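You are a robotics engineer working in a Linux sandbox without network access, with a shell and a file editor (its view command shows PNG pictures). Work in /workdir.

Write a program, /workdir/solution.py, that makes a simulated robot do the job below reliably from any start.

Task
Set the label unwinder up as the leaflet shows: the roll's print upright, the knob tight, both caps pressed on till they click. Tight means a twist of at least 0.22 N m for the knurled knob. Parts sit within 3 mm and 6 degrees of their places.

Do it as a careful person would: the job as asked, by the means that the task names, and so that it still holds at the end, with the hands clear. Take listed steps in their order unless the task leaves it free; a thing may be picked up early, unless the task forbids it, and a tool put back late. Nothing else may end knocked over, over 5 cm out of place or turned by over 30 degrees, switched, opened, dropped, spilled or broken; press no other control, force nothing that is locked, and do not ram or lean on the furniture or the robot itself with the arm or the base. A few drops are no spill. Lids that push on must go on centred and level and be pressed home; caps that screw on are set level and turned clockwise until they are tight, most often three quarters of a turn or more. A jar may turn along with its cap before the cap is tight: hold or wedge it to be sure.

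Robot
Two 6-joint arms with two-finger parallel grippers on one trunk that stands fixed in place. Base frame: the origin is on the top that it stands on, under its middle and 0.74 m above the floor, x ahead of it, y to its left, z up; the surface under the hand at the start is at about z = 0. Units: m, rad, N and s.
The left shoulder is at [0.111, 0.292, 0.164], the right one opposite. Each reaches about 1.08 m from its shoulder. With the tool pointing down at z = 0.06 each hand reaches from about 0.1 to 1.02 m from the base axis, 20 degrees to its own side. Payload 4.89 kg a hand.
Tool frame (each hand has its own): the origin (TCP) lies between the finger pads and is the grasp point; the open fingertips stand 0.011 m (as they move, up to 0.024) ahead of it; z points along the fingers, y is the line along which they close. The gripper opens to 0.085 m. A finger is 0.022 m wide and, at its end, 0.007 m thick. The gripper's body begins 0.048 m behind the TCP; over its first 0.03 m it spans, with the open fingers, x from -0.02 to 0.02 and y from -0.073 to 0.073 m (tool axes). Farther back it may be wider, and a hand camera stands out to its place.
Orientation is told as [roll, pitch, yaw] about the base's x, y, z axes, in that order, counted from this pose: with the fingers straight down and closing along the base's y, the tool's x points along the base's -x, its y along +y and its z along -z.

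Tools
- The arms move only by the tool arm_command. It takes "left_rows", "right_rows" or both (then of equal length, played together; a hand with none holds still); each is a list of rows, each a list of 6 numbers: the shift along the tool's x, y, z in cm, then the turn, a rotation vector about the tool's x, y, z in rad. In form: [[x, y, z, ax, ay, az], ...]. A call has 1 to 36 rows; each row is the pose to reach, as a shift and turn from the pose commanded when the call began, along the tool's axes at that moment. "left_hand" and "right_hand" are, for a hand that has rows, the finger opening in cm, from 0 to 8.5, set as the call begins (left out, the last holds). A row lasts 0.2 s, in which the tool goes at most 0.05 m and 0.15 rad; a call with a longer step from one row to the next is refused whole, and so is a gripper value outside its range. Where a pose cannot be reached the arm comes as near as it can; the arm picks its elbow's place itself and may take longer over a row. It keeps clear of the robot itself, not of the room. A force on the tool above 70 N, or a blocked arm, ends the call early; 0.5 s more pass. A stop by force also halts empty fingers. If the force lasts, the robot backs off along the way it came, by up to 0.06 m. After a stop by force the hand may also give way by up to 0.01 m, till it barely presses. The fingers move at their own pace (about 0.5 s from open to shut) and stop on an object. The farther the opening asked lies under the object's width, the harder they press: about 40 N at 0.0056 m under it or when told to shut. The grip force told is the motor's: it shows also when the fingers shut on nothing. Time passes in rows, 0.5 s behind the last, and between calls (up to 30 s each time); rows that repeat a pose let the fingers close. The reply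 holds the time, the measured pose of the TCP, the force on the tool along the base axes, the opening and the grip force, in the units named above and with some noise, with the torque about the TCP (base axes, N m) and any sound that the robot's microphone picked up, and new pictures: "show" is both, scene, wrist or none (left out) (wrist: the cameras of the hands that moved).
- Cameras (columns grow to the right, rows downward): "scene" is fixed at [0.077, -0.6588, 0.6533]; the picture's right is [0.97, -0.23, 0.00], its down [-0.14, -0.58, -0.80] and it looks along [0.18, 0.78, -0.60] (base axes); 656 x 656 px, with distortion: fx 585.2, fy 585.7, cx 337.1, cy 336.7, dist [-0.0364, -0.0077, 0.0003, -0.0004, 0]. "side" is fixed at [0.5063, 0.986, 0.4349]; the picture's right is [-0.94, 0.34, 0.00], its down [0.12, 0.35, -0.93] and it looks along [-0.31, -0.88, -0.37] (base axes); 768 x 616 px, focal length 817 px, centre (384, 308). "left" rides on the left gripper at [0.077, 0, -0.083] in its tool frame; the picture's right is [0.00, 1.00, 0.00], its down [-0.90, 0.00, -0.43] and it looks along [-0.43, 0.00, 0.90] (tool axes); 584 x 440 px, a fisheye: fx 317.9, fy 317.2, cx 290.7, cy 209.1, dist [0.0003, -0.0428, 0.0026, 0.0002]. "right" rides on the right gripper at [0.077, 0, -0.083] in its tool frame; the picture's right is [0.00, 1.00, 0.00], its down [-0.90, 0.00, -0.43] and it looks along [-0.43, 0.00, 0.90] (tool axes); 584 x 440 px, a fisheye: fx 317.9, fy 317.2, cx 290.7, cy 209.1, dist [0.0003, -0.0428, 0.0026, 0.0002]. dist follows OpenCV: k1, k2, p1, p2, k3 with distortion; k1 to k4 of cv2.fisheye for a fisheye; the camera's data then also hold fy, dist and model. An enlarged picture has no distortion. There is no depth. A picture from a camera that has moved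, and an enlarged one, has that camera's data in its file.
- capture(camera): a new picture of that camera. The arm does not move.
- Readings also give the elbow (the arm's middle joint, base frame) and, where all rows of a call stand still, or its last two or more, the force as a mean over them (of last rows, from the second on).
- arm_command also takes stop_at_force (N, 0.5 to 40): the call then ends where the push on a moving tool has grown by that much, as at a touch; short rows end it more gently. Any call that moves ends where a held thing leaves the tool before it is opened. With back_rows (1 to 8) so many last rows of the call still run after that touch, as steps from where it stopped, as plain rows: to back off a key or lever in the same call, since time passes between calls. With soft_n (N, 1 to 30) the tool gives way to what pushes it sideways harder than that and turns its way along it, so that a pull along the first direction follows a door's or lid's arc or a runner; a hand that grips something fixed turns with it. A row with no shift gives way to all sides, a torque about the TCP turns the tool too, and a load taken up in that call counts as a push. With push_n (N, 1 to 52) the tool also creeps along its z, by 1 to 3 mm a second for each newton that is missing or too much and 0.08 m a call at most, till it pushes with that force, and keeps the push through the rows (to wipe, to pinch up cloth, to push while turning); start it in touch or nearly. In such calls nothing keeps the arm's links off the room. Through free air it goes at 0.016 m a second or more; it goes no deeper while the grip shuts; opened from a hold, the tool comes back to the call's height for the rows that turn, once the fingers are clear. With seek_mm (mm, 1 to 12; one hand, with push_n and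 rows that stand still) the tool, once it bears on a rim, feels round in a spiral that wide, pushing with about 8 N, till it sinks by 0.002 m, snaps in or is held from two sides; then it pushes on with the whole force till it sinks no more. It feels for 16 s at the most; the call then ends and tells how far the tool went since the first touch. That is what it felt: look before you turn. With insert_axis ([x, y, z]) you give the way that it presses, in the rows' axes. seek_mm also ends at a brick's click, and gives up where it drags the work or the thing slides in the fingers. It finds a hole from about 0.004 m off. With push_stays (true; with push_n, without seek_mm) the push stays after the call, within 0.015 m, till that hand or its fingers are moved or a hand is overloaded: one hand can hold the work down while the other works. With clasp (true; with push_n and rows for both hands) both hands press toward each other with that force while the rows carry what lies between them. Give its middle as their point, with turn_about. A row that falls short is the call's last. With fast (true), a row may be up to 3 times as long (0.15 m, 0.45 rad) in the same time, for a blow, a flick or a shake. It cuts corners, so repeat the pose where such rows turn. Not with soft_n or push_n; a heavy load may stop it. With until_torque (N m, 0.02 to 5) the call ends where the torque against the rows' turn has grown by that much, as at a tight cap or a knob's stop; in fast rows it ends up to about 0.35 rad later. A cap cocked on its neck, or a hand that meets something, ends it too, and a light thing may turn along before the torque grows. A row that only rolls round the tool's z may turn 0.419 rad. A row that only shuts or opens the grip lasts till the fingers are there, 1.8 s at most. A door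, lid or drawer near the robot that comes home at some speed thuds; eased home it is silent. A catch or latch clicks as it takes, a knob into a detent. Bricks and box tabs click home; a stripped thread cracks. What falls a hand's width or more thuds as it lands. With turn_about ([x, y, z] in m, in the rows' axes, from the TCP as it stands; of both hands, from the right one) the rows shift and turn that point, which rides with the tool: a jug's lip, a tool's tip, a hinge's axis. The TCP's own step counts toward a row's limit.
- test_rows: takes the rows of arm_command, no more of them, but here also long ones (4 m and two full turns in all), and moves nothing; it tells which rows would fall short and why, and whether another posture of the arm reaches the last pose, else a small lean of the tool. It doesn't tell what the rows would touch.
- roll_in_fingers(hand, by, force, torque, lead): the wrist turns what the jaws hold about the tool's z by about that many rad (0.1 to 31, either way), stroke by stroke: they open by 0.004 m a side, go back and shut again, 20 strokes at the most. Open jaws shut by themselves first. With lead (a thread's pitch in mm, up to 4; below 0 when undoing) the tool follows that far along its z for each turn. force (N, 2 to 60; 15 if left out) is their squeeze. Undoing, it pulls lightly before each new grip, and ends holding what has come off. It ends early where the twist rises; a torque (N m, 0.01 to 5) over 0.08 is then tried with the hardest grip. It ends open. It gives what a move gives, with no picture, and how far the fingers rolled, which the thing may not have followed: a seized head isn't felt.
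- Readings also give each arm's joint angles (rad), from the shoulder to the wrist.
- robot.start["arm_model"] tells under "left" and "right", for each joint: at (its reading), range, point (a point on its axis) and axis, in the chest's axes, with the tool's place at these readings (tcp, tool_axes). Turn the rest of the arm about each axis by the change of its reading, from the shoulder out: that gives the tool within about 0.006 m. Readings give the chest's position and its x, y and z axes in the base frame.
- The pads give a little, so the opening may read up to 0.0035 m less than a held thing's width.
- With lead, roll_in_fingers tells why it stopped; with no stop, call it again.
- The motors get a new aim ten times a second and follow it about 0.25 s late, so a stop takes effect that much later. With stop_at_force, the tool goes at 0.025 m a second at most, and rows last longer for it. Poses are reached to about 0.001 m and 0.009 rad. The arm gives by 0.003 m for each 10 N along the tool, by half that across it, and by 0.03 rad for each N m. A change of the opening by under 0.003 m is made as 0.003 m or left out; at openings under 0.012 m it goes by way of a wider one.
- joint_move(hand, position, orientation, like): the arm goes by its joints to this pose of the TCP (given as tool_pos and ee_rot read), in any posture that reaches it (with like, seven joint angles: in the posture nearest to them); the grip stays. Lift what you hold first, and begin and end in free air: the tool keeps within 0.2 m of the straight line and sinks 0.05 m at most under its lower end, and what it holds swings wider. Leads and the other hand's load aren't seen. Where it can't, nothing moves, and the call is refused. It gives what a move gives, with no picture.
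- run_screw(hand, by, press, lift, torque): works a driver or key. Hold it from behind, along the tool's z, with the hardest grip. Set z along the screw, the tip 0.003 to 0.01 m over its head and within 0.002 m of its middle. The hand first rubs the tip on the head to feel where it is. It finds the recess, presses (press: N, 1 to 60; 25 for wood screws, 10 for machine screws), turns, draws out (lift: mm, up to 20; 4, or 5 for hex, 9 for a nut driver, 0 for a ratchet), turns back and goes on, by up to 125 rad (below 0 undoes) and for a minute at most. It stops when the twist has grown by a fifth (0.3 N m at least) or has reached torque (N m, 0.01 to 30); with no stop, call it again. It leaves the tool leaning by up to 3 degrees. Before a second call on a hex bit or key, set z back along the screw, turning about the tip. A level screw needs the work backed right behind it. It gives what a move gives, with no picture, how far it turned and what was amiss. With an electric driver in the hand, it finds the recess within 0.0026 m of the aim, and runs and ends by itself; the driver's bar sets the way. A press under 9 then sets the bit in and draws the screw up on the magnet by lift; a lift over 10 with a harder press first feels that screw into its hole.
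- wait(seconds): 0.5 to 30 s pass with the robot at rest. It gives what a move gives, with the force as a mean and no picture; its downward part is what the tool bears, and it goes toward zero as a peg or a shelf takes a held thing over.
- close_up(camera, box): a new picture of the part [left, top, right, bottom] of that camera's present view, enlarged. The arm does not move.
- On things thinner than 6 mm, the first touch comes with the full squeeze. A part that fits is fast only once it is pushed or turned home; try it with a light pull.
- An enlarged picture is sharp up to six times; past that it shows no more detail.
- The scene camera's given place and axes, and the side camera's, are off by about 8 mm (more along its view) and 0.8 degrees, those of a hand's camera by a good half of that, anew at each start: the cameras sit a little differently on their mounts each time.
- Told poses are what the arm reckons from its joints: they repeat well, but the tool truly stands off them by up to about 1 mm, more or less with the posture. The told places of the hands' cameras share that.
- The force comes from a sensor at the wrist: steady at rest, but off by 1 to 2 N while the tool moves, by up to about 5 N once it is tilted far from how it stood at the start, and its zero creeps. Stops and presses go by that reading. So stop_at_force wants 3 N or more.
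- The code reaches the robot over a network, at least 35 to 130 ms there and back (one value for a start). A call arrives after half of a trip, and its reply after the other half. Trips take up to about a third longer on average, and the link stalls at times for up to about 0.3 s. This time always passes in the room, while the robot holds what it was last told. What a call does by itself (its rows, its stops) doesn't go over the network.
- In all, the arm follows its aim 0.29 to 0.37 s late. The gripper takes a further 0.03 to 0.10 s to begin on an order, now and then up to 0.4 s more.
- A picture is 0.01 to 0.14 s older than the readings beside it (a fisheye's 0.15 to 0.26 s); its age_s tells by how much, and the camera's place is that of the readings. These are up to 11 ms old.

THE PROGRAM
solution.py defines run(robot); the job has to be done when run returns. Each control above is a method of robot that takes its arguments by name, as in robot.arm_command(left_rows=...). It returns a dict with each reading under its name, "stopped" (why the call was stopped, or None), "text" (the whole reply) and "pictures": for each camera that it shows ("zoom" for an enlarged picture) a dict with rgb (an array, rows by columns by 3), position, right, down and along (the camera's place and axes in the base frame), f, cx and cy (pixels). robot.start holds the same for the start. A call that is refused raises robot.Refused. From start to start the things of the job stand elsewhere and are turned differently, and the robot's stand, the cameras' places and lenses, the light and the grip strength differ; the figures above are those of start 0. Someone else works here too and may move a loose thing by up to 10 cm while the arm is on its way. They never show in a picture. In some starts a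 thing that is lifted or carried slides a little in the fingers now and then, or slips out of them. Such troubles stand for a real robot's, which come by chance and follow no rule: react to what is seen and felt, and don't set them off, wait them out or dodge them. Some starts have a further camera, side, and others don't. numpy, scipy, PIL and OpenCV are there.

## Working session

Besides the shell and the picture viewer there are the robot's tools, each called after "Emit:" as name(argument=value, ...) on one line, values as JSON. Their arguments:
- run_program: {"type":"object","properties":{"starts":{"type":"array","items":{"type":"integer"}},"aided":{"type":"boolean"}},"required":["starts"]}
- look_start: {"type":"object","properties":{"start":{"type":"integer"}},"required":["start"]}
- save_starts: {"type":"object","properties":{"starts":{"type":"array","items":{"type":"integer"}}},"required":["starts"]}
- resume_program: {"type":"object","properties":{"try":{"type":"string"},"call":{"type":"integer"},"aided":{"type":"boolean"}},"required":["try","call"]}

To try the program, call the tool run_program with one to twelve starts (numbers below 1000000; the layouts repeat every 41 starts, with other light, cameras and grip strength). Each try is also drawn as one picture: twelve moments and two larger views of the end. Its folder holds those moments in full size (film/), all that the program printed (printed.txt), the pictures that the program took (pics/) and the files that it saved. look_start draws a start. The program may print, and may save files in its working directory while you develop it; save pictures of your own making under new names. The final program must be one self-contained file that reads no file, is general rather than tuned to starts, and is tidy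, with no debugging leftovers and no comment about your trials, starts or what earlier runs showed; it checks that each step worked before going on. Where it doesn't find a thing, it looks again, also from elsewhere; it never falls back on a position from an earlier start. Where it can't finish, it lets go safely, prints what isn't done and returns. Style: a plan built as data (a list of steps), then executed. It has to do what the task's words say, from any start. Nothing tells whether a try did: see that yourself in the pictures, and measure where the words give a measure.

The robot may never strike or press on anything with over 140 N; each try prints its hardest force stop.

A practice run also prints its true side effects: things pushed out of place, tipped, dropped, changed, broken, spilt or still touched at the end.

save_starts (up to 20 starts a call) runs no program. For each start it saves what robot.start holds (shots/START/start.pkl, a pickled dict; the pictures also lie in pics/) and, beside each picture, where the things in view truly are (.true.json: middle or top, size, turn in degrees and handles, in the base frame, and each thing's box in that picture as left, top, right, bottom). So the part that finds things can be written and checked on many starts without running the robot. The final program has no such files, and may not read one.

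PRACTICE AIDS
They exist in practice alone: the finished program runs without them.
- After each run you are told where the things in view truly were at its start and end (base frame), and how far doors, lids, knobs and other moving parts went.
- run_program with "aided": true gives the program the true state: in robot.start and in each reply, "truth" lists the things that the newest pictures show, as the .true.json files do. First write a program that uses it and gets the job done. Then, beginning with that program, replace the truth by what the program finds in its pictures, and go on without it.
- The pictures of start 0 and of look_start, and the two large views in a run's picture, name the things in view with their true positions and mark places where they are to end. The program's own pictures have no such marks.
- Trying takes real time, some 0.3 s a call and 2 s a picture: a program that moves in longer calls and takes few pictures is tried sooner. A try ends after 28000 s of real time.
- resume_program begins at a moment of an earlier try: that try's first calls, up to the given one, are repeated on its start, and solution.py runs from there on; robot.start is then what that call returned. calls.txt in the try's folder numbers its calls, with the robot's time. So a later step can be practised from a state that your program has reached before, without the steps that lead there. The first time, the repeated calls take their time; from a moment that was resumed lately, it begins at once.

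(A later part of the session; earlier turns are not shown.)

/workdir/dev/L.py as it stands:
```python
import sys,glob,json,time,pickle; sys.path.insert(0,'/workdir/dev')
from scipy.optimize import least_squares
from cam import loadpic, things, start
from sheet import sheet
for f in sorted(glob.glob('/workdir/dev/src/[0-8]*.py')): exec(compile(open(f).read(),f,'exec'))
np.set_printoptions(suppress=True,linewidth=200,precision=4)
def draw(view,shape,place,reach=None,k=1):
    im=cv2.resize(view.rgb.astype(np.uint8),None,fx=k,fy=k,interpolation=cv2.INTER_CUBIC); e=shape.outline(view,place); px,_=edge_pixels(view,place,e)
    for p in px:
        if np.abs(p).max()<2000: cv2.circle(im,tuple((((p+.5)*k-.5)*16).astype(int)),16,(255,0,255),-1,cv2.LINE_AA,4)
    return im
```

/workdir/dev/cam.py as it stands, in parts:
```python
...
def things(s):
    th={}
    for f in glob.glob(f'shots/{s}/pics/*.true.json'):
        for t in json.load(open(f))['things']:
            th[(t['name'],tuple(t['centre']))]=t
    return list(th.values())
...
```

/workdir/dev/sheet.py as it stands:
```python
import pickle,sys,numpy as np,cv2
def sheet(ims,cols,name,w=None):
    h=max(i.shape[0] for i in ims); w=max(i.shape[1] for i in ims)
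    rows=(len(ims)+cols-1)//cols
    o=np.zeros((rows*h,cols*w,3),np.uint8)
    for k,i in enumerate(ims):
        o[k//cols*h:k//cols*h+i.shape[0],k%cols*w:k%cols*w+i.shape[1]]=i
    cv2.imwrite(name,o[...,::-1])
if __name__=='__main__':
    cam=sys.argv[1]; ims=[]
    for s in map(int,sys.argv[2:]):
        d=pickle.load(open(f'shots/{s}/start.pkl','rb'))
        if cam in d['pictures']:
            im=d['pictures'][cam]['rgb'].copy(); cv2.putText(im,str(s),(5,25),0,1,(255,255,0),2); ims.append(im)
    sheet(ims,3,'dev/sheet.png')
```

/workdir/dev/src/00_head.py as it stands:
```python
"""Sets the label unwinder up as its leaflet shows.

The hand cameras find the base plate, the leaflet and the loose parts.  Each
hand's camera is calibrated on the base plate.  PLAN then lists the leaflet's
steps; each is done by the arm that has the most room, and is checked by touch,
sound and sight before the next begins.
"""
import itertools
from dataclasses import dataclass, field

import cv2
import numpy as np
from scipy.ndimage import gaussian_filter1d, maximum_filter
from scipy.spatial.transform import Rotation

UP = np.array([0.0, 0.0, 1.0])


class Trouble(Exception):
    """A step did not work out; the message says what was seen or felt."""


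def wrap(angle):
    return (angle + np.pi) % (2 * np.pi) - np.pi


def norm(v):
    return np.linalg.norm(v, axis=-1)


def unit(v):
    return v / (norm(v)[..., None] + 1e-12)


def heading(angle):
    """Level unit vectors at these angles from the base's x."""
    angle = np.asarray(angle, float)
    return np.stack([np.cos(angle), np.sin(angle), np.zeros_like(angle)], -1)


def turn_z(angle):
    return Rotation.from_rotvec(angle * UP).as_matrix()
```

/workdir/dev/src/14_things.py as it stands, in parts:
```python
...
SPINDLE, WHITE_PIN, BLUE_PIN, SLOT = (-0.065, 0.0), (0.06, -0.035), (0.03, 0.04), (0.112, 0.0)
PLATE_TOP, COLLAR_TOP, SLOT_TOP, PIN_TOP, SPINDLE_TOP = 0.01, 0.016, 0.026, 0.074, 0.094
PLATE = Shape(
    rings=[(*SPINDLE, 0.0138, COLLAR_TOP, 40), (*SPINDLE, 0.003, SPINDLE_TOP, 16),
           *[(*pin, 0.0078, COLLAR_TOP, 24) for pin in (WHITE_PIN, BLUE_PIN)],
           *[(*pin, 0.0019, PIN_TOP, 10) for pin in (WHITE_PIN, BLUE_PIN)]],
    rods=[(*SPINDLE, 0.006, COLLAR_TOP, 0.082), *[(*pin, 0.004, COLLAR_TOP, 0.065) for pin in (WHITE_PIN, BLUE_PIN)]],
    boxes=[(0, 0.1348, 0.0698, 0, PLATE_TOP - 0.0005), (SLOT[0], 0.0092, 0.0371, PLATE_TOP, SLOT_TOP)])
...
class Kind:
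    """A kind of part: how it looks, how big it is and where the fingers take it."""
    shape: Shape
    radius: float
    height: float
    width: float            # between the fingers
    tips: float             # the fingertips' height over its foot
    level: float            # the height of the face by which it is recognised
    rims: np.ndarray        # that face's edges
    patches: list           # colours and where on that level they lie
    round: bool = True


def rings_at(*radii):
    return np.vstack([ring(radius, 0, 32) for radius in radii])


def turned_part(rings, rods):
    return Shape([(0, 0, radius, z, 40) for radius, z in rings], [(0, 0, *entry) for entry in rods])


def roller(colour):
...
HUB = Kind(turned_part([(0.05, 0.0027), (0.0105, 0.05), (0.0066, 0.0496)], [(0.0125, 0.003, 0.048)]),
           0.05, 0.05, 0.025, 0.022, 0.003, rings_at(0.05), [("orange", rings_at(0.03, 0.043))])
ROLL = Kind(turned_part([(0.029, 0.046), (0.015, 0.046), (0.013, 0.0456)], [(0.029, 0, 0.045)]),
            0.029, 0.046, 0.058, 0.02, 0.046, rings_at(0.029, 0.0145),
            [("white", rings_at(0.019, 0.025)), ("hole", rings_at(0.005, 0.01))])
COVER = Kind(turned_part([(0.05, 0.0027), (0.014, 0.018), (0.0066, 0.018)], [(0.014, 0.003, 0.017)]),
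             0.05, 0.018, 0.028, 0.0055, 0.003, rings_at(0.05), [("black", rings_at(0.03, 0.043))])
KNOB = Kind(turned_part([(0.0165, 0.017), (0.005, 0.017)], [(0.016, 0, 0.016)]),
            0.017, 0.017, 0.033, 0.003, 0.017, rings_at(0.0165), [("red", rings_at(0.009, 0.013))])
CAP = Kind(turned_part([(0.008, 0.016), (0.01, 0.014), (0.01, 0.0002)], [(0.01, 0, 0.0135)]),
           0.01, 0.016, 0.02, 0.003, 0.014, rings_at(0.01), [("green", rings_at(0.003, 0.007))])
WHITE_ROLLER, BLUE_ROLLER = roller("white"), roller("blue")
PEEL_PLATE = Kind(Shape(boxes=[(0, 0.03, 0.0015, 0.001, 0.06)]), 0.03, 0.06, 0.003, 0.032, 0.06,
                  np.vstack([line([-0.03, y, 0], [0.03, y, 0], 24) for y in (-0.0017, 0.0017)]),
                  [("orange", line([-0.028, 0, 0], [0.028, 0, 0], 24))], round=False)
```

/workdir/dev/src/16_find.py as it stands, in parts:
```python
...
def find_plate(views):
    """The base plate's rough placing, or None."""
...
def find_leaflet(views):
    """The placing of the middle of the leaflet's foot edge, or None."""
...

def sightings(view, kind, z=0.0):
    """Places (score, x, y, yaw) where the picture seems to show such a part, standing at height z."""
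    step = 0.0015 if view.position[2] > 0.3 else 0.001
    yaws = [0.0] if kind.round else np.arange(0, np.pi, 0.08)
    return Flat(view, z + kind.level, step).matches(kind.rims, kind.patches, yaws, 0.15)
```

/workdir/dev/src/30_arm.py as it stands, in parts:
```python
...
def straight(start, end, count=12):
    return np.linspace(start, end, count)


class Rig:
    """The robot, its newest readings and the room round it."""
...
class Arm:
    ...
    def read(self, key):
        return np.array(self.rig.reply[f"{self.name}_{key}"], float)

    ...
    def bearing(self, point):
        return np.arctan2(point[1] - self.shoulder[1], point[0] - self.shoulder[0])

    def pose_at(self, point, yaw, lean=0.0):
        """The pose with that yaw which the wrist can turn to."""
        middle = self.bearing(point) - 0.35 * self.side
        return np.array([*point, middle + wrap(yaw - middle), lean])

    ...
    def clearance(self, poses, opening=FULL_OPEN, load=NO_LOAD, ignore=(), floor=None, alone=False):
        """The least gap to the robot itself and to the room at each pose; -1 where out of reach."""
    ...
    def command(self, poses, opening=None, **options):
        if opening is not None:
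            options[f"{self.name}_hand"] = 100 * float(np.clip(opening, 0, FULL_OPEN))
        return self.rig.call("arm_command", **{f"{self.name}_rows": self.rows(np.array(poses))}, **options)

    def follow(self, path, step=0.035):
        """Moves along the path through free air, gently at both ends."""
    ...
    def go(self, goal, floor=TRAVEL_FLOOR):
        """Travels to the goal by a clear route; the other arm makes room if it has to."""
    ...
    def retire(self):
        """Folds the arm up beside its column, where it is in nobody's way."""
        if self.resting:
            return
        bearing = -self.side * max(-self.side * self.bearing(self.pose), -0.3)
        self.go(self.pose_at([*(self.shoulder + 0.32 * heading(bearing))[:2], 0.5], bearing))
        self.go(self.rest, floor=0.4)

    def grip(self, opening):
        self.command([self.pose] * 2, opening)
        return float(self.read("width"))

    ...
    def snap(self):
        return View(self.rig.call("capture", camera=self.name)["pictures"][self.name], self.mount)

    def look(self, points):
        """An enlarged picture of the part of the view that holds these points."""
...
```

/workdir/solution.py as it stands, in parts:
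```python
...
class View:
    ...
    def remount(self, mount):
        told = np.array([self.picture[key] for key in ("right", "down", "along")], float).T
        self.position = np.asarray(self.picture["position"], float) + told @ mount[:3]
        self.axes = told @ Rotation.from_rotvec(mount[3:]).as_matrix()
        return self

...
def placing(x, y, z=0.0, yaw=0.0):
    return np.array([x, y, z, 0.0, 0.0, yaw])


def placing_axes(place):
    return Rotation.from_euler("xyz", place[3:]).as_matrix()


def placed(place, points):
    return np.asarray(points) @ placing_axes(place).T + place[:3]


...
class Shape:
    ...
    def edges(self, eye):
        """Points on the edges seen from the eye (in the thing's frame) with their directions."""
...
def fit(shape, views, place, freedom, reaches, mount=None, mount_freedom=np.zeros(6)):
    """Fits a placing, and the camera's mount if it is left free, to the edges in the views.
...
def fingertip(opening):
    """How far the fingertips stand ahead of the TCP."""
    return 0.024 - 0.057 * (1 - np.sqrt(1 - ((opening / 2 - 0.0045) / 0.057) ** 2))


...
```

```bash
cd /workdir; cat dev/src/20_kin.py dev/src/30_arm.py
```

```text
# ---------------------------------------------------------------- the arms' shape
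# A pose is [x, y, z, yaw, lean]: the closing line stays level, and the fingers
# lean about it, toward the hand camera's side when lean is positive.

UPPER_ARM, FOREARM, WRIST_SIDE, WRIST_LINK, TOOL_LENGTH = 0.425, 0.392, 0.134, 0.1, 0.242
ELBOW_RANGE, ROLL_LIMIT = (0.2, 2.84), 2.95
CAMERA_PLACE = np.array([0.077, 0.0, -0.083])
FULL_OPEN = 0.085


def tool_axes(pose):
    pose = np.asarray(pose, float)
    ahead, side = heading(pose[..., 3]), heading(pose[..., 3] + np.pi / 2)
    cos, sin = np.cos(pose[..., 4:5]), np.sin(pose[..., 4:5])
    return np.stack([sin * UP - cos * ahead, side, -cos * UP - sin * ahead], -1)


def fingertip(opening):
    """How far the fingertips stand ahead of the TCP."""
    return 0.024 - 0.057 * (1 - np.sqrt(1 - ((opening / 2 - 0.0045) / 0.057) ** 2))


def rod(start, end, radius, count):
    """A row of balls [x, y, z, radius] from start to end."""
    share = np.linspace(0, 1, count)[:, None]
    start, end = np.asarray(start, float)[..., None, :], np.asarray(end, float)[..., None, :]
    centres = start + share * (end - start)
    return np.concatenate([centres, np.full(centres.shape[:-1] + (1,), radius)], -1)


def hand_balls(opening):
    """The gripper and its camera as balls in the tool frame."""
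    half, tip = opening / 2, fingertip(opening)
    finger = np.array([[0, half + 0.003, tip - 0.011, 0.011], [0, half + 0.009, tip - 0.028, 0.014],
                       [0, half + 0.014, tip - 0.046, 0.018], [0, 0.35 * half + 0.036, -0.066, 0.023]])
    body = [[0, 0, -0.087, 0.039], [0, 0, -0.12, 0.042], [0, 0, -0.155, 0.042],
            [-0.05, 0, -0.102, 0.026], [0.055, 0, -0.11, 0.016], [0.084, 0, -0.098, 0.026]]
    return np.vstack([finger, finger * [1, -1, 1, 1], body])


def place_balls(balls, poses):
    """Balls given in the tool frame, in the base frame at each pose."""
    centres = poses[:, None, :3] + np.einsum("nij,kj->nki", tool_axes(poses), balls[:, :3])
    return np.concatenate([centres, np.broadcast_to(balls[:, 3:], centres.shape[:2] + (1,))], -1)


def ball_gap(first, second):
    """The least gap between two sets of balls, for each pose."""
    apart = norm(first[..., :, None, :3] - second[..., None, :, :3])
    return (apart - first[..., :, None, 3] - second[..., None, :, 3]).min((-1, -2))


TRUNK = np.vstack([rod([0, 0, 0.02], [0, 0, 0.06], 0.042, 3),
                   rod([-0.08, -0.012, 0.092], [0.056, -0.012, 0.092], 0.02, 8),
                   rod([-0.08, 0.012, 0.092], [0.056, 0.012, 0.092], 0.02, 8),
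                   rod([0, 0, 0.1], [-0.17, 0, 0.8], 0.028, 20),
                   rod([-0.15, 0, 0.8], [0, 0, 0.8], 0.12, 3)])


def arm_shape(shoulder, poses):
    """Elbow-up posture at each pose: (reached, balls near the shoulder, balls near the wrist)."""
    side = -np.sign(shoulder[1])
    axes = tool_axes(poses)
    along = axes[..., 2]
    wrist = poses[:, :3] - TOOL_LENGTH * along
    to_wrist = wrist - shoulder
    out_squared = norm(to_wrist[:, :2]) ** 2 - WRIST_SIDE ** 2
    out = np.sqrt(np.maximum(out_squared, 1e-6))
    swing = np.arctan2(to_wrist[:, 1], to_wrist[:, 0]) - side * np.arctan2(WRIST_SIDE, out)
    ahead, across = heading(swing), side * heading(swing + np.pi / 2)
    link = unit(side * np.cross(along, across))
    forearm_end = wrist - WRIST_LINK * link - WRIST_SIDE * across
    reach, rise = ((forearm_end - shoulder) * ahead).sum(1), forearm_end[:, 2] - shoulder[2]
    cos_bend = (reach ** 2 + rise ** 2 - UPPER_ARM ** 2 - FOREARM ** 2) / (2 * UPPER_ARM * FOREARM)
    bend = np.arccos(np.clip(cos_bend, -1, 1))
    lift = np.arctan2(reach, rise) - np.arctan2(FOREARM * np.sin(bend), UPPER_ARM + FOREARM * np.cos(bend))
    elbow = shoulder + UPPER_ARM * (np.sin(lift)[:, None] * ahead + np.cos(lift)[:, None] * UP)
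    roll = np.arctan2((axes[..., 1] * link).sum(1), -(axes[..., 0] * link).sum(1))
    roll += 2 * np.pi * np.round((swing - poses[:, 3] - roll) / (2 * np.pi))
    reached = ((out_squared > 0.003) & (bend > ELBOW_RANGE[0]) & (bend < ELBOW_RANGE[1])
               & (np.abs(roll) < ROLL_LIMIT) & (np.abs(swing) < 2.93) & (lift > -1.5))
    column = shoulder + 0 * ahead
    near = np.concatenate([
        rod(column * [1, 1, 0], column * [1, 1, 0.1], 0.078, 2),
        rod(column * [1, 1, 0.4], column + 0.01 * UP, 0.064, 4),
        rod(column + 0.05 * across, column + 0.155 * across, 0.064, 4),
        rod(column + 0.138 * across, elbow + 0.138 * across, 0.055, 11),
        rod(elbow + 0.155 * across, elbow + 0.01 * across, 0.064, 4)], 1)
    far = np.concatenate([
        rod(elbow + 0.007 * across, forearm_end + 0.007 * across, 0.047, 11),
        rod(forearm_end - 0.02 * across, forearm_end + 0.09 * across, 0.046, 4),
        rod(wrist - 0.125 * link, wrist - 0.04 * link, 0.046, 3),
        rod(wrist - 0.025 * along, wrist + 0.06 * along, 0.046, 3)], 1)
    return reached, near, far


# ---------------------------------------------------------------- moving

TRAVEL_FLOOR = 0.08         # hand and load travel this far above the table, over any loose part
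NO_LOAD = np.zeros((0, 4))


class Room:
    """What the arms have to keep clear of."""

    def __init__(self):
        self.posts = {}         # name -> upright cylinders [x, y, radius, height]
        self.leaflet = None     # the placing of the middle of its foot edge

    def leaflet_gap(self, points):
        if self.leaflet is None:
            return np.minimum(np.maximum(0.42 - points[..., 0], points[..., 2] - LEAFLET_HEIGHT), 0.9)
        local = (points - self.leaflet[:3]) @ placing_axes(self.leaflet)
        face = local @ [-np.cos(LEAFLET_LEAN), 0, np.sin(LEAFLET_LEAN)]
        front = np.maximum(face, np.maximum(local[..., 2] - LEAFLET_HEIGHT, -local[..., 0]))
        side = np.abs(local[..., 1]) - LEAFLET_WIDTH / 2 - 0.01
        return np.where((front > 0) & (side > 0), np.hypot(front, side), np.maximum(front, side))

    def gap(self, balls, ignore=()):
        """The least gap between the balls and the room, for each pose."""
        centres = balls[..., :3]
        gap = np.minimum(self.leaflet_gap(centres), 0.74 - centres[..., 0])
        posts = [post for name, rows in self.posts.items() if name not in ignore for post in rows]
        if posts:
            posts = np.array(posts)
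            beside = norm(centres[..., None, :2] - posts[:, :2]) - posts[:, 2]
            above = centres[..., None, 2] - posts[:, 3]
            gap = np.minimum(gap, np.where((beside > 0) & (above > 0), np.hypot(beside, above),
                                           np.maximum(beside, above)).min(-1))
        return (gap - balls[..., 3]).min(-1)


def straight(start, end, count=12):
    return np.linspace(start, end, count)


class Rig:
    """The robot, its newest readings and the room round it."""

    def __init__(self, robot):
        self.robot, self.reply, self.room = robot, robot.start, Room()
        self.left, self.right = Arm(self, "left"), Arm(self, "right")
        self.left.other, self.right.other = self.right, self.left

    def call(self, tool, **arguments):
        try:
            reply = getattr(self.robot, tool)(**arguments)
        except self.robot.Refused as refusal:
            raise Trouble(f"{tool} was refused: {refusal}") from refusal
        if "left_tool_pos" in reply:
            self.reply = reply
        return reply


class Arm:
    """One arm with its gripper and camera."""

    def __init__(self, rig, name):
        start = rig.robot.start
        self.rig, self.name, self.other = rig, name, None
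        self.shoulder = np.add(start["arm_model"][name]["point"][0], start["chest position"])
        self.side = -np.sign(self.shoulder[1])
        self.lens = {key: value for key, value in start["pictures"][name].items() if key != "rgb"}
        self.picture_size = np.array(start["pictures"][name]["rgb"].shape[1::-1])
        self.lens_axes = self.axes.T @ View(self.lens).axes
        self.mount = np.zeros(6)
        self.load = NO_LOAD
        self.rest = np.array([*(self.shoulder + 0.27 * heading(-2.15 * self.side))[:2], 0.68, -2.0 * self.side, 0])

    def read(self, key):
        return np.array(self.rig.reply[f"{self.name}_{key}"], float)

    @property
    def axes(self):
        return Rotation.from_euler("xyz", self.read("ee_rot")).as_matrix() * [-1, 1, -1]

    @property
    def pose(self):
        axes, joints = self.axes, self.read("joint angles")
        yaw = np.arctan2(-axes[0, 1], axes[1, 1])
        by_joints = self.side * (joints[0] - joints[6])
        lean = np.arctan2(-axes[:, 2] @ heading(yaw), -axes[2, 2])
        return np.array([*self.read("tool_pos"), by_joints + wrap(yaw - by_joints), lean])

    def bearing(self, point):
        return np.arctan2(point[1] - self.shoulder[1], point[0] - self.shoulder[0])

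    def pose_at(self, point, yaw, lean=0.0):
        """The pose with that yaw which the wrist can turn to."""
        middle = self.bearing(point) - 0.35 * self.side
        return np.array([*point, middle + wrap(yaw - middle), lean])

    def balls(self, pose):
        _, near, far = arm_shape(self.shoulder, pose[None])
        return np.vstack([near[0], far[0], place_balls(hand_balls(FULL_OPEN), pose[None])[0]])

    def clearance(self, poses, opening=FULL_OPEN, load=NO_LOAD, ignore=(), floor=None, alone=False):
        """The least gap to the robot itself and to the room at each pose; -1 where out of reach."""
        poses = np.atleast_2d(poses)
        reached, near, far = arm_shape(self.shoulder, poses)
        hand = place_balls(np.vstack([hand_balls(opening), load]), poses)
        moving = np.concatenate([near[:, 6:], far, hand], 1)
        others = np.vstack([TRUNK, self.other.balls(self.other.rest if alone else self.other.pose)])
        gaps = [ball_gap(moving, others), ball_gap(np.concatenate([far[:, 9:], hand], 1), near),
                self.rig.room.gap(moving, ignore)]
        if floor is not None:
            gaps.append((hand[..., 2] - hand[..., 3]).min(1) - floor + 0.02)
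        return np.where(reached, np.min(gaps, 0), -1.0)

    def arc(self, start, end):
        """Poses from start to end, swinging round the arm's own column."""
        ends = np.array([start, end])
        offset = ends[:, :2] - self.shoulder[:2]
        ends[:, 0], ends[:, 1] = np.arctan2(offset[:, 1], offset[:, 0]), norm(offset)
        poses = straight(*ends, 4 + int(40 * norm(end[:3] - start[:3]) + 8 * norm(end[3:] - start[3:])))
        poses[:, :2] = self.shoulder[:2] + poses[:, 1:2] * heading(poses[:, 0])[:, :2]
        return poses

    def routes(self, goal, floor):
        """Clear paths to the goal, the plain ones first."""
        start, opening = self.pose, float(self.read("width"))

        def gaps(poses):
            return self.clearance(poses, opening, self.load, floor=floor)

        wanted = min(0.015, gaps([start, goal]).min() - 0.002)
        rng = np.random.default_rng(0)
        for trial in range(250):
            spread = min(trial / 40, 1.5) * np.array([0.12, 0.12, 0.12, 0.6, 0.1])
            shares = [[], [0.5], [0.0, 1.0], [0.3, 0.7]][1 + trial % 3 if trial else 0]
            stops = [start + share * (goal - start) + rng.normal(size=5) * spread for share in shares]
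            for stop in stops:
                stop[2] = max(stop[2], start[2], goal[2])
            stops = [start, *stops, goal]
            if gaps(stops).min() >= wanted:
                path = np.vstack([self.arc(a, b) for a, b in zip(stops, stops[1:])])
                if gaps(path).min() >= wanted:
                    yield path

    def rows(self, poses):
        here, axes = self.read("tool_pos"), self.axes
        turns = Rotation.from_matrix(axes.T @ tool_axes(poses)).as_rotvec()
        return np.hstack([(poses[:, :3] - here) @ axes * 100, turns]).tolist()

    def reaches(self, path):
        """Asks the robot whether it can follow the path."""
        picks = np.linspace(0, len(path) - 1, min(len(path), 36)).round().astype(int)
        reply = self.rig.call("test_rows", **{f"{self.name}_rows": self.rows(path[picks])})
        return "fall short" not in reply["text"]

    def command(self, poses, opening=None, **options):
        if opening is not None:
            options[f"{self.name}_hand"] = 100 * float(np.clip(opening, 0, FULL_OPEN))
        return self.rig.call("arm_command", **{f"{self.name}_rows": self.rows(np.array(poses))}, **options)

    def follow(self, path, step=0.035):
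        """Moves along the path through free air, gently at both ends."""
        moves = np.diff(path, axis=0)
        effort = np.r_[0, np.cumsum(np.maximum(norm(moves[:, :3]) / step, norm(moves[:, 3:]) / 0.12) + 1e-9)]
        count = int(effort[-1]) + 3
        speed = np.minimum(1, np.minimum(np.arange(count) + 0.7, count - 0.3 - np.arange(count)) / 2)
        marks = np.cumsum(speed) / speed.sum() * effort[-1]
        poses = np.array([np.interp(marks, effort, column) for column in path.T]).T
        for part in np.array_split(poses, 1 + len(poses) // 35):
            stopped = self.command([*part, part[-1]])["stopped"]
            if stopped:
                raise Trouble(f"the {self.name} arm was stopped on its way: {stopped}")
        if norm(self.pose[:3] - path[-1, :3]) > 0.015:
            raise Trouble(f"the {self.name} arm fell short of its pose")

    def settle(self, goal, within=0.0003):
        """Trims the pose till it is within that distance of the goal."""
        for _ in range(3):
            tilt = Rotation.from_matrix(self.axes.T @ tool_axes(goal)).magnitude()
            if norm(self.pose[:3] - goal[:3]) < within and tilt < 15 * within:
                return
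            self.follow(straight(self.pose, goal), step=0.02)

    def go(self, goal, floor=TRAVEL_FLOOR):
        """Travels to the goal by a clear route; the other arm makes room if it has to."""
        for _ in range(2):
            if self.clearance(goal, float(self.read("width")), self.load)[0] > -0.005:
                for path in itertools.islice(self.routes(goal, floor), 5):
                    if self.reaches(path):
                        self.follow(path)
                        return
            if self.other.resting or goal is self.rest:
                break
            self.other.retire()
        raise Trouble(f"the {self.name} arm finds no clear way")

    @property
    def resting(self):
        return norm(self.pose[:3] - self.rest[:3]) < 0.03

    def retire(self):
        """Folds the arm up beside its column, where it is in nobody's way."""
        if self.resting:
            return
        bearing = -self.side * max(-self.side * self.bearing(self.pose), -0.3)
        self.go(self.pose_at([*(self.shoulder + 0.32 * heading(bearing))[:2], 0.5], bearing))
        self.go(self.rest, floor=0.4)

    def grip(self, opening):
        self.command([self.pose] * 2, opening)
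        return float(self.read("width"))

    def viewpoint(self, pose):
        """The camera as it would stand at that pose."""
        axes = tool_axes(pose)
        right, down, along = (axes @ self.lens_axes).T
        return View({**self.lens, "position": pose[:3] + axes @ CAMERA_PLACE, "right": right, "down": down,
                     "along": along}, self.mount)

    def snap(self):
        return View(self.rig.call("capture", camera=self.name)["pictures"][self.name], self.mount)

    def look(self, points):
        """An enlarged picture of the part of the view that holds these points."""
        pixels = self.viewpoint(self.pose).project(points)
        low = np.clip(pixels.min(0) - 6, 0, self.picture_size - 30)
        high = np.clip(pixels.max(0) + 6, low + 30, self.picture_size)
        reply = self.rig.call("close_up", camera=self.name, box=[int(v) for v in (*low, *high)])
        return View(reply["pictures"]["zoom"], self.mount)
```

View /workdir/start0/pics/000_scene.png

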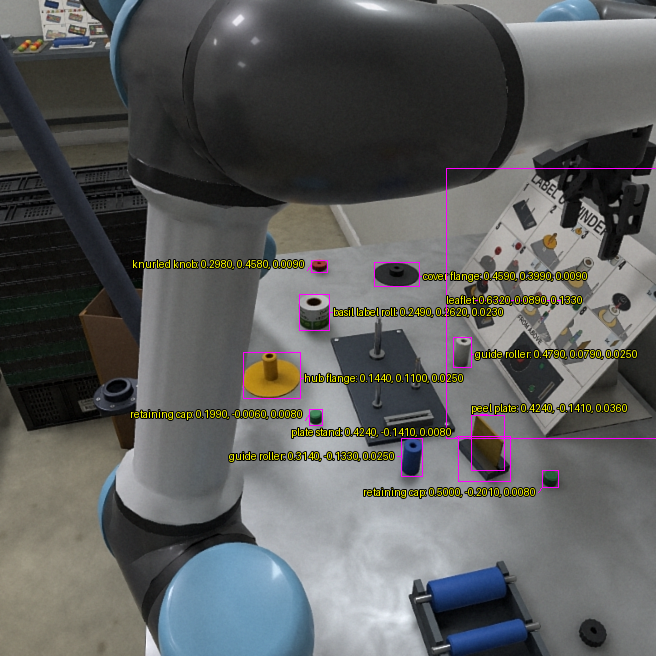

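```bash
cd /workdir; cat dev/x2.py; cat dev/x3.py; cat dev/t8.py; cat dev/t9.py; cat dev/cam.py; cat dev/show.py; ls runs/006_start0 runs/006_start0/pics; python3 -c "
import json
for t in json.load(open('shots/0/pics/000_scene.true.json' if False else __import__('glob').glob('shots/0/pics/*scene*.true.json')[0])): print(t)
"
```

```text
np.set_printoptions(suppress=True,linewidth=200,precision=1)
def run(robot):
    rig=Rig(robot); R,L=rig.right,rig.left
    rig.room.leaflet=[.535,.089,0]
    g=np.array([.33,-.05,.2,0,0]); R.go(g)
    def e(tag): print(tag,(R.pose-g)*1000, R.read('contact_force'))
    e('arr')
    for i in range(3): rig.call('wait',seconds=.5); e('wait')
    rig.call('wait',seconds=3); e('wait3')
    for i in range(2): rig.call('arm_command',right_rows=[[0]*6]*2); e('zero')
    for d in ([2,0,0,0,0,0],[-2,0,0,0,0,0],[0,2,0,0,0,0],[0,-2,0,0,0,0],[0,0,2,0,0,0],[0,0,-2,0,0,0],[0,0,0,0,0,.1],[0,0,0,0,0,-.1]):
        rig.call('arm_command',right_rows=[d]); e(str(d)); rig.call('wait',seconds=1); e('   wait')
    for i in range(5): rig.call('arm_command',right_rows=[[.02,0,0,0,0,0.002]]*2); e('small')
    for i in range(5): rig.call('arm_command',right_rows=[[-.02,0,0,0,0,-0.002]]*2); e('smallback')
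import pickle
SURVEY={'right':[(.33,-.2,0,0),(.40,-.18,0,.42),(.40,.05,0,.42),(.33,.05,0,0),(.33,.28,0,0),(.25,.22,1.3,.1)],
'left':[(.33,.2,0,0),(.36,.47,0,0),(.42,.45,0,.42),(.40,.70,0,.42),(.33,.72,0,0)]}
def run(robot):
    rig=Rig(robot); R,L=rig.right,rig.left
    for A in (R,L):
        A.other.retire()
        for x,y,yaw,lean in SURVEY[A.name]:
            try: A.go(np.array([x,y,.39,yaw,lean]),floor=.29); A.snap()
            except Trouble as e: print(x,y,e)
from L import *
m=np.array([-0.0017,-0.0009,0.0054,0.0021,0.0019,0.004])
def free_rings(views,xy,rings,fixed,rods):
    x=np.array(rings,float)*1e-3; p=placing(*xy); 
    for reach in (.002,.001,.0006,.0004,.0003,.0003):
        S=Shape([(0,0,r,z,48) for r,z in x],rods)
        if reach>=.001:
            p,_,q=fit(S,views,p,[.005,.005,0,0,0,0],[reach*1.5,reach,reach/2]); continue
        M=[]
        for v in views:
            for i,(r,z) in enumerate(x):
                e=ring(r,z,48); e=e[S.in_sight(e[:,:3],v.position-p[:3])]; f,px,ac=nearest_edges(v,p,e,reach)
                M.append((v,i,unit(e[f,:3]*[1,1,0]),px[f],ac[f]*norm(p[:3]-v.position)/v.picture['f']))
        def res(c):
            xx=x+c[2:].reshape(-1,2)*1e-3
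            o=[((v.project(d*xx[i,0]+[p[0]+c[0]*1e-3,p[1]+c[1]*1e-3,xx[i,1]])-px)*ac).sum(1)/1e-4 for v,i,d,px,ac in M]
            return np.r_[np.concatenate(o),c*.3,c[3+2*fixed]*100]
        c=least_squares(res,np.zeros(2+x.size),loss='soft_l1').x; p[:2]+=c[:2]*1e-3; x=x+c[2:].reshape(-1,2)*1e-3
    print(p[:2],(x*1000).round(2).tolist(),[len(k[2]) for k in M])
    return draw(views[0],Shape([(0,0,r,z,48) for r,z in x],rods),p)
if __name__=='__main__':
    Z=lambda n:[View(loadpic(f'runs/006_start0/pics/{n}_zoom.png'),m)]
    ims=[free_rings(Z('033'),(.144,.11),[(50,3),(10.3,50),(6.4,49)],1,[(0,0,.012,.003,.047)]),
    free_rings(Z('040'),(.249,.262),[(29,46),(15,46),(13,46),(29,0)],0,[(0,0,.0285,0,.044)]),
    free_rings(Z('054'),(.479,.079),[(12,50),(13,49),(5.7,50),(4.5,48.8),(13,1)],0,[(0,0,.0125,0,.047)]),
    free_rings(Z('061'),(.199,-.006),[(8,16),(10,14),(10,0)],0,[(0,0,.0095,0,.012)])]
    sheet(ims,2,'dev/sheet2.png')
from L import *
KINDS={'hub flange':[HUB],'basil label roll':[ROLL],'cover flange':[COVER],'knurled knob':[KNOB],'guide roller':[WHITE_ROLLER,BLUE_ROLLER],'retaining cap':[CAP],'peel plate':[PEEL_PLATE]}
for d in sorted(glob.glob('runs/008_*')):
    s=int(d.split('start')[1]); th=things(s)
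    V=[View(loadpic(f)) for f in sorted(glob.glob(d+'/pics/*_[lr]*.png'))[2:]]
    t=time.time(); p=find_plate(V); t1=time.time(); l=find_leaflet(V); t2=time.time()
    L=[t for t in th if t['name']=='leaflet']
    print(s,'plate',p[[0,1,5]],'leaf',l[[0,1,5]],[(np.array(x['centre'][:2])-.0965*heading(np.radians(x['yaw']+90))[:2],round(np.radians(x['yaw']+90),2)) for x in L],round(t1-t,1),round(t2-t1,1))
    room=Room(); room.leaflet=l; o=[]
    for n,ks in KINDS.items():
        T=np.array([t['centre'][:2] for t in th if t['name']==n])
        for k in ks:
            C=[]
            for v in V:
                for sc,x,y,yaw in sightings(v,k,.006*(not k.round)):
                    if room.leaflet_gap(np.array([x,y,0.02]))<0 or abs(y-p[1])>.55: continue
                    for c in C:
                        if norm(c[0]-[x,y])<.02: c[1].append(sc); break
                    else: C.append([np.array([x,y]),[sc]])
            good=[c for c in C if norm(T-c[0]).min()<.025]; bad=sorted([c for c in C if norm(T-c[0]).min()>=.025],key=lambda c:-sum(c[1]))
            o.append(f"{n.split()[-1 if 'flange' not in n else 0]} "+','.join(f"{max(c[1]):.2f}/{sum(c[1]):.1f}" for c in good)+''.join(f" BAD{c[0].round(2)}{max(c[1]):.2f}/{sum(c[1]):.1f}" for c in bad[:1]))
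    print('   ',' | '.join(o),round(time.time()-t2,1))
import numpy as np, cv2, json, glob, pickle
def project(c,P):
    P=np.asarray(P,float); d=P-np.asarray(c['position'])
    x=d@np.asarray(c['right']);y=d@np.asarray(c['down']);z=d@np.asarray(c['along'])
    fy=c.get('fy',c['f'])
    m=c.get('model')
    if m=='fisheye':
        r=np.hypot(x,y)+1e-12; th=np.arctan2(r,z); k=c['dist']
        t=th*(1+k[0]*th**2+k[1]*th**4+k[2]*th**6+k[3]*th**8)
        u,v=t*x/r,t*y/r
    else:
        u,v=x/z,y/z
        if m=='radial':
            k=c['dist']; r2=u*u+v*v; s=1+k[0]*r2+k[1]*r2**2+k[4]*r2**3
            u,v=u*s+2*k[2]*u*v+k[3]*(r2+2*u*u), v*s+k[2]*(r2+2*v*v)+2*k[3]*u*v
    return np.stack([c['f']*u+c['cx'],fy*v+c['cy']],-1)
def things(s):
    th={}
    for f in glob.glob(f'shots/{s}/pics/*.true.json'):
        for t in json.load(open(f))['things']:
            th[(t['name'],tuple(t['centre']))]=t
    return list(th.values())
def start(s): return pickle.load(open(f'shots/{s}/start.pkl','rb'))
def warp(c,P):
    uv=project(c,P).astype(np.float32)
    return cv2.remap(c['rgb'],uv[...,0],uv[...,1],cv2.INTER_LINEAR)
def loadpic(f):
    c=json.load(open(f[:-4]+'.json')); c['rgb']=cv2.imread(f)[...,::-1].copy()
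    for k in ('position','right','down','along'): c[k]=np.array(c[k])
    return c
import sys; sys.path.insert(0,'dev')
from sheet import sheet
import cv2,glob
# show.py run pattern cols scale [indices]
run=sorted(glob.glob(f'runs/{sys.argv[1]}*'))[-1]
fs=sorted(glob.glob(f'{run}/{sys.argv[2]}'))
if len(sys.argv)>5: fs=[fs[int(i)] for i in sys.argv[5:]]
k=float(sys.argv[4]); ims=[]
for f in fs:
    im=cv2.resize(cv2.imread(f)[...,::-1],None,fx=k,fy=k,interpolation=cv2.INTER_AREA); cv2.putText(im,f.split('/')[-1][:-4],(3,14),0,.5,(255,0,0),1); ims.append(im)
sheet(ims,int(sys.argv[3]),'dev/sheet.png'); print(run,len(fs))
runs/006_start0:
calls.txt
film
film.png
pics
printed.txt
solution.py

runs/006_start0/pics:
000_left.json
000_left.png
000_right.json
000_right.png
000_scene.json
000_scene.png
000_side.json
000_side.png
008_right.json
008_right.png
012_right.json
012_right.png
015_right.json
015_right.png
019_right.json
019_right.png
022_right.json
022_right.png
026_right.json
026_right.png
033_zoom.json
033_zoom.png
040_zoom.json
040_zoom.png
047_zoom.json
047_zoom.png
054_zoom.json
054_zoom.png
061_zoom.json
061_zoom.png
068_zoom.json
068_zoom.png
075_zoom.json
075_zoom.png
time_s
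things
```

```bash
cd /workdir; df -h . | tail -1; head -20 runs/006_start0/calls.txt; cat > dev/t10.py <<'E'
from L import *
import collections
Z=collections.defaultdict(set)
for s in range(40):
    for t in things(s):
        Z[t['name']].add((t['centre'][2],tuple(t['size'])) )
for k,v in Z.items(): print(k,sorted(v)[:4],len(v))
print(things(0)[0])
for s in range(0,40):
    L=[t for t in things(s) if t['name']=='leaflet']
    print(s,[(t['centre'][:2],t['yaw']) for t in L],end=' ; ')
E
cd dev && cd .. && python3 dev/t10.py
```

```text
/dev/vda        252G  1.8G   80G   3% /
1 0.1 s test_rows
2 2.6 s arm_command
3 2.6 s test_rows
4 7.7 s arm_command
5 7.8 s test_rows
6 10.7 s arm_command
7 10.7 s capture
8 10.8 s test_rows
9 12.9 s arm_command
10 12.9 s capture
11 13.0 s test_rows
12 15.7 s arm_command
13 15.7 s capture
14 15.8 s test_rows
15 17.9 s arm_command
16 18.0 s capture
17 18.0 s test_rows
18 20.7 s arm_command
19 20.8 s capture
20 20.8 s test_rows
hub flange [(0.025, (0.1, 0.1, 0.05))] 1
basil label roll [(0.023, (0.058, 0.058, 0.046))] 1
cover flange [(0.009, (0.1, 0.1, 0.018))] 1
guide roller [(0.025, (0.026, 0.026, 0.05))] 1
peel plate [(0.036, (0.06, 0.003, 0.06))] 1
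knurled knob [(0.009, (0.034, 0.034, 0.017))] 1
retaining cap [(0.008, (0.02, 0.02, 0.016))] 1
leaflet [(0.133, (0.42, 0.193, 0.265))] 1
plate stand [(0.008, (0.07, 0.04, 0.015))] 1
thick roller [(0.03, (0.034, 0.124, 0.034))] 1
thumb nut [(0.009, (0.028, 0.028, 0.017))] 1
thinnest roller [(0.03, (0.022, 0.124, 0.022))] 1
thickest roller [(0.03, (0.04, 0.124, 0.04))] 1
roller rack [(0.017, (0.22, 0.12, 0.034))] 1
thin roller [(0.03, (0.028, 0.124, 0.028))] 1
{'name': 'hub flange', 'centre': [0.144, 0.11, 0.025], 'size': [0.1, 0.1, 0.05], 'yaw': -95.0, 'tilt': 0, 'foot_top_z': [0.0, 0.05], 'box': [29, -85, 124, 4]}
0 [([0.632, 0.089], -90.0)] ; 1 [([0.566, 0.222], -86.0)] ; 2 [([0.609, 0.053], -88.0)] ; 3 [([0.611, 0.127], -93.0)] ; 4 [([0.625, 0.239], -90.0)] ; 5 [([0.58, 0.123], -89.0)] ; 6 [([0.565, 0.084], -86.0)] ; 7 [([0.624, 0.085], -90.0)] ; 8 [] ; 9 [([0.618, 0.078], -88.0)] ; 10 [([0.556, 0.051], -90.0)] ; 11 [([0.56, 0.067], -88.0)] ; 12 [([0.528, 0.034], -79.0)] ; 13 [([0.545, 0.117], -87.0)] ; 14 [([0.559, 0.104], -91.0)] ; 15 [] ; 16 [([0.632, 0.16], -90.0)] ; 17 [([0.575, -0.049], -79.0)] ; 18 [([0.576, 0.073], -91.0)] ; 19 [([0.55, 0.1], -89.0)] ; 20 [([0.627, 0.063], -91.0)] ; 21 [([0.617, 0.017], -92.0)] ; 22 [([0.568, 0.086], -93.0)] ; 23 [([0.57, -0.055], -90.0)] ; 24 [([0.578, 0.042], -91.0)] ; 25 [([0.574, 0.035], -90.0)] ; 26 [([0.608, 0.219], -84.0)] ; 27 [([0.617, 0.086], -88.0)] ; 28 [([0.611, 0.062], -89.0)] ; 29 [([0.577, 0.047], -90.0)] ; 30 [([0.575, 0.126], -89.0)] ; 31 [([0.543, 0.109], -93.0)] ; 32 [([0.624, -0.002], -89.0)] ; 33 [([0.624, 0.085], -90.0)] ; 34 [([0.573, 0.107], -99.0)] ; 35 [([0.567, 0.301], -76.0)] ; 36 [([0.574, 0.035], -90.0)] ; 37 [([0.611, 0.159], -95.0)] ; 38 [([0.624, 0.085], -90.0)] ; 39 [([0.571, 0.011], -90.0)] ;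 
```

```bash
cd /workdir; cat > dev/src/40_scene.py <<'E'
# ---------------------------------------------------------------- knowing where things are

SURVEY_HEIGHT = 0.39
SURVEY = {"right": [(0.33, -0.2, 0, 0), (0.4, -0.18, 0, 0.42), (0.4, 0.05, 0, 0.42), (0.33, 0.05, 0, 0),
                    (0.33, 0.28, 0, 0), (0.25, 0.22, 1.3, 0.1)],
          "left": [(0.33, 0.2, 0, 0), (0.36, 0.47, 0, 0), (0.42, 0.45, 0, 0.42), (0.4, 0.7, 0, 0.42),
                   (0.33, 0.72, 0, 0)]}       # x, y, yaw and lean of poses that between them show the table
BENCH_HALF_WIDTH = 0.52                       # the job's parts lie within this of the base plate, in y


@dataclass(eq=False)
class Part:
    name: str
    kind: Kind
    place: np.ndarray = None    # where it stands loose; None while it is held, fitted or not found
    loose: bool = True


class Scene:
    """The base plate and the parts, as last seen."""

    def __init__(self, rig, parts):
        self.rig, self.room, self.parts = rig, rig.room, parts
        self.plate = None

    def overview(self):
        """Pictures of the whole table, each with the arm that took it."""
        pictures = []
        for arm in sorted((self.rig.right, self.rig.left), key=lambda arm: arm.resting):
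            arm.other.retire()
            for x, y, yaw, lean in SURVEY[arm.name]:
                try:
                    arm.go(np.array([x, y, SURVEY_HEIGHT, yaw, lean]), floor=SURVEY_HEIGHT - 0.1)
                except NoWay:
                    continue
                pictures.append((arm, arm.snap()))
        return pictures

    def survey(self):
        """Finds the leaflet, the base plate and the parts, and calibrates both cameras."""
        pictures = self.overview()
        views = [view for _, view in pictures]
        self.room.leaflet, self.plate = find_leaflet(views), find_plate(views)
        if self.plate is None:
            raise Trouble("the base plate is not to be seen")
        self.mark_plate()
        for arm in (self.rig.left, self.rig.right):
            self.calibrate(arm)
        self.mark_plate()
        self.update([view.remount(arm.mount) for arm, view in pictures])

    def mark_plate(self):
        rods = [(*SPINDLE, 0.007, SPINDLE_TOP), (*WHITE_PIN, 0.005, PIN_TOP), (*BLUE_PIN, 0.005, PIN_TOP),
                *[(SLOT[0], y, 0.013, SLOT_TOP) for y in (-0.028, -0.01, 0.01, 0.028)],
                *[(x, y, 0.032, PLATE_TOP) for x in np.linspace(-0.11, 0.11, 6) for y in (-0.045, 0, 0.045)]]
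        self.room.mark("base plate", self.plate, rods)

    def calibrate(self, arm):
        """Looks at the base plate from several sides, to fit it and the camera's mount together."""
        views = []
        for turn, height in ((-2.1, 0.17), (0, 0.24), (0.7, 0.16), (2.1, 0.17)):
            pose = arm.vantage(self.plate[:3] + height * UP, arm.bearing(self.plate) - 0.35 * arm.side + turn)
            if pose is not None:
                arm.go(pose)
                views.append(arm.look(placed(self.plate, PLATE.edges(UP)[:, :3])))
        plate, mount, met = fit(PLATE, views, self.plate, [0.01, 0.01, 0, 0, 0, 0.03],
                                [0.008, 0.005, 0.003, 0.002, 0.001, 0.0007, 0.0005],
                                arm.mount, [0.005, 0.005, 0.006, 0.01, 0.01, 0.01])
        print("CAL", arm.name, len(views), plate, mount, met)
        if met < 0.4:
            raise Trouble(f"the {arm.name} camera does not show the base plate clearly")
        arm.mount, arm.plate, self.plate = mount, plate, plate

    def put(self, part, place):
        part.place = place
        self.room.mark(part.name, place, part.kind.body)

    def taken(self, point, kind):
        """Whether that point of the table is off the bench or covered by something other than such a part."""
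        on_plate = np.abs((point - self.plate[:2]) @ placing_axes(self.plate)[:2, :2]) < [0.135, 0.07]
        columns = [(arm.shoulder[:2], 0.08) for arm in (self.rig.left, self.rig.right)] + [((0, 0), 0.04)]
        larger = [(part.place[:2], part.kind.radius) for part in self.parts
                  if part.place is not None and part.kind.radius > kind.radius and part.kind.round]
        return (on_plate.all() or abs(point[1] - self.plate[1]) > BENCH_HALF_WIDTH
                or self.room.leaflet_gap(np.array([*point, 0.02])) < 0
                or any(norm(point - middle) < radius + 0.005 for middle, radius in columns + larger))

    def candidates(self, views, kind):
        """Placings where the views show such a part, the likeliest first."""
        groups = []
        for score, x, y, yaw in sorted((entry for view in views for entry in sightings(view, kind)), reverse=True):
            group = next((group for group in groups if norm(group[0][:2] - [x, y]) < 0.018), None)
            if group:
                group[1].append(score)
            elif score > 0.5 and not self.taken(np.array([x, y]), kind):
                groups.append((placing(x, y, kind.foot, yaw), [score]))
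        return [place for place, scores in sorted(groups, key=lambda group: -sum(group[1][:3]))]

    def update(self, views):
        """Moves the loose parts to where the views show them; gives the parts that were seen."""
        seen, loose = [], [part for part in self.parts if part.loose]
        for kind in sorted({part.kind: None for part in loose}, key=lambda kind: (not kind.round, -kind.radius)):
            parts = [part for part in loose if part.kind is kind]
            places = self.candidates(views, kind)[:len(parts)]
            pairs = [(1.0 if part.place is None else norm(place[:2] - part.place[:2]), index, part)
                     for index, place in enumerate(places) for part in parts]
            used = set()
            for _, index, part in sorted(pairs, key=lambda pair: pair[0]):
                if index not in used and part not in seen:
                    used.add(index)
                    seen.append(part)
                    self.put(part, places[index])
        return seen


E
python3 - <<'E'
import re
p='/workdir/dev/src/30_arm.py'; s=open(p).read()
s=s.replace('''    def leaflet_gap(self, points):''','''    def mark(self, name, place, body):
        """Notes a thing by the cylinders [x, y, radius, top] of its body; with no place it is gone."""
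        self.posts[name] = [] if place is None else [
            [*placed(place, [x, y, 0])[:2], radius, place[2] + top] for x, y, radius, top in body]

    def leaflet_gap(self, points):''',1)
s=s.replace('raise Trouble(f"the {self.name} arm finds no clear way")','raise NoWay(f"the {self.name} arm finds no clear way")')
s=s.replace('''        self.mount = np.zeros(6)
''','''        self.mount, self.plate = np.zeros(6), None      # the base plate as this arm reckons it
''')
s=s.replace('''    def balls(self, pose):''','''    def vantage(self, point, yaw):
        """A free pose with that yaw, at the point or near it; None if there is none."""
        outward = heading(self.bearing(point))
        poses = np.array([self.pose_at(point + shift * outward, yaw)
                          for shift in (0, 0.03, -0.03, 0.06, -0.06, -0.09, -0.12)])
        free = self.clearance(poses, load=self.load, alone=True) > 0.02
        return poses[free.argmax()] if free.any() else None

    def balls(self, pose):''',1)
s=s.replace('''    def settle(self''','''    def probe(self, goal, force):
        """Moves slowly and straight to the goal; tells whether it met that force on the way."""
        count = min(int(norm(goal[:3] - self.pose[:3]) / 0.005) + 1, 35)
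        return bool(self.command([*straight(self.pose, goal, count + 1)[1:], goal], stop_at_force=force)["stopped"])

    def settle(self''',1)
open(p,'w').write(s)
p='/workdir/dev/src/00_head.py'; s=open(p).read()
s=s.replace('''def wrap(angle)''','''class NoWay(Trouble):
    """An arm cannot get to a pose, and has not moved."""


def wrap(angle)''',1)
open(p,'w').write(s)
p='/workdir/dev/src/14_things.py'; s=open(p).read()
s=s.replace('''    round: bool = True
''','''    round: bool = True
    foot: float = 0.0       # how high over the table it stands while loose

    @property
    def body(self):
        """Upright cylinders [x, y, radius, top] that enclose it."""
        if not self.round:
            return ([(x, 0, 0.005, self.height) for x in np.linspace(-0.027, 0.027, 8)]
                    + [(x, 0, 0.025, 0.01) for x in (-0.018, 0, 0.018)])
        return [(0, 0, self.width / 2, self.height), (0, 0, self.radius, 0.003)]
''',1)
s=s.replace("round=False)","round=False, foot=0.006)")
open(p,'w').write(s)
p='/workdir/dev/src/16_find.py'; s=open(p).read()
s=s.replace('''def sightings(view, kind, z=0.0):
    """Places (score, x, y, yaw) where the picture seems to show such a part, standing at height z."""''','''def sightings(view, kind):
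    """Places (score, x, y, yaw) where the picture seems to show such a part standing."""''')
s=s.replace("z + kind.level","kind.foot + kind.level")
open(p,'w').write(s)
E
cat > dev/rec.py <<'E'

# ---- dev only
import pickle, os, time, traceback, builtins
np.set_printoptions(suppress=True, linewidth=200, precision=4)
def _pack(r):
    r = dict(r)
    if r.get("pictures"):
        r["pictures"] = {k: {**v, "rgb": cv2.imencode(".png", np.asarray(v["rgb"]), [16, 1])[1]} for k, v in r["pictures"].items()}
    return r
def _unpack(r):
    r = dict(r)
    if r.get("pictures"):
        r["pictures"] = {k: {**v, "rgb": cv2.imdecode(v["rgb"], 1)} for k, v in r["pictures"].items()}
    return r
class _Done(BaseException): pass
class _Rec:
    def __init__(self, robot, replay=None, upto=None):
        self.robot, self.Refused = robot, (robot.Refused if robot else type("Refused", (Exception,), {}))
        self.old = pickle.load(open(replay, "rb")) if replay else None
        self.upto = (upto if upto is not None else len(self.old) - 1) if replay else 0
        self.start = _unpack(self.old[0][2]) if replay else robot.start
        self.log = [("start", {}, _pack(self.start))]
    def __getattr__(self, name):
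        def call(**kw):
            n = len(self.log)
            if n <= self.upto:
                oname, okw, r = self.old[n]
                if oname != name:
                    print("REPLAY MISMATCH", n, oname, name); raise _Done()
                self.log.append(self.old[n])
                if isinstance(r, str): raise self.Refused(r)
                return _unpack(r)
            if self.robot is None: raise _Done()
            try: r = getattr(self.robot, name)(**kw)
            except self.Refused as e:
                self.log.append((name, kw, str(e))); raise
            self.log.append((name, kw, _pack(r)))
            return r
        return call
_run = run
def run(robot, replay=globals().get("REPLAY"), upto=globals().get("UPTO")):
    global _rec, print
    _rec = _Rec(robot, replay, upto)
    def print(*a):
        if len(_rec.log) > _rec.upto or robot is None: builtins.print(f"[{len(_rec.log)-1}]", *a)
    try: _run(_rec)
    except _Done: pass
    except Exception: builtins.print(traceback.format_exc()[-1500:])
    finally:
        if robot is not None: pickle.dump(_rec.log, open("log.pkl", "wb"))
E
cat > dev/build.sh <<'E'
#!/bin/bash
# build.sh [runfile|-] [replayRunPrefix upto]   (dev build, with recorder)
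cd /workdir; R=${1:--}; [ "$R" = - ] && R=$(ls dev/src/9*.py)
{ cat dev/src/[0-8]*.py $R; [ -n "$2" ] && echo "REPLAY='$(ls -d /workdir/runs/$2* | head -1)/log.pkl'; UPTO=$3"; cat dev/rec.py; } > solution.py; python3 -m py_compile solution.py
E
cat > dev/x4.py <<'E'
def run(robot):
    rig=Rig(robot); R,L=rig.right,rig.left
    parts=[Part(n,k) for n,k in [("hub",HUB),("roll",ROLL),("cover",COVER),("knob",KNOB),("white",WHITE_ROLLER),("blue",BLUE_ROLLER),("cap1",CAP),("cap2",CAP),("peel",PEEL_PLATE)]]
    sc=Scene(rig,parts); sc.survey()
    for p in parts: print(p.name,p.place)
    P={p.name:p for p in parts}
    for n,A in (("peel",R),("cover",L),("knob",L)):
        p=P[n]
        for yaw in (-0.6,0.8):
            pose=A.vantage(p.place[:3]*[1,1,0]+[0,0,.11]-0.0*heading(yaw),yaw)
            if pose is None: continue
            A.go(pose); r=p.kind.radius+.012
            A.look(placed(p.place,[[a*r,b*r,c] for a in (-1,1) for b in (-1,1) for c in (0,p.kind.height)]))
    # table touches
    for w in (.085,.03,0):
        g=L.pose_at([.42,.55,.1],0); L.go(g); L.grip(w); g[2]=0
        L.probe(g,4); print(w,L.read("width"),L.pose,L.read("contact_force"),fingertip(w)); print(rig.reply["text"][:300])
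        g[2]=.1; L.follow(straight(L.pose,g))
E
dev/build.sh dev/x4.py
```

```text
(no output)
```

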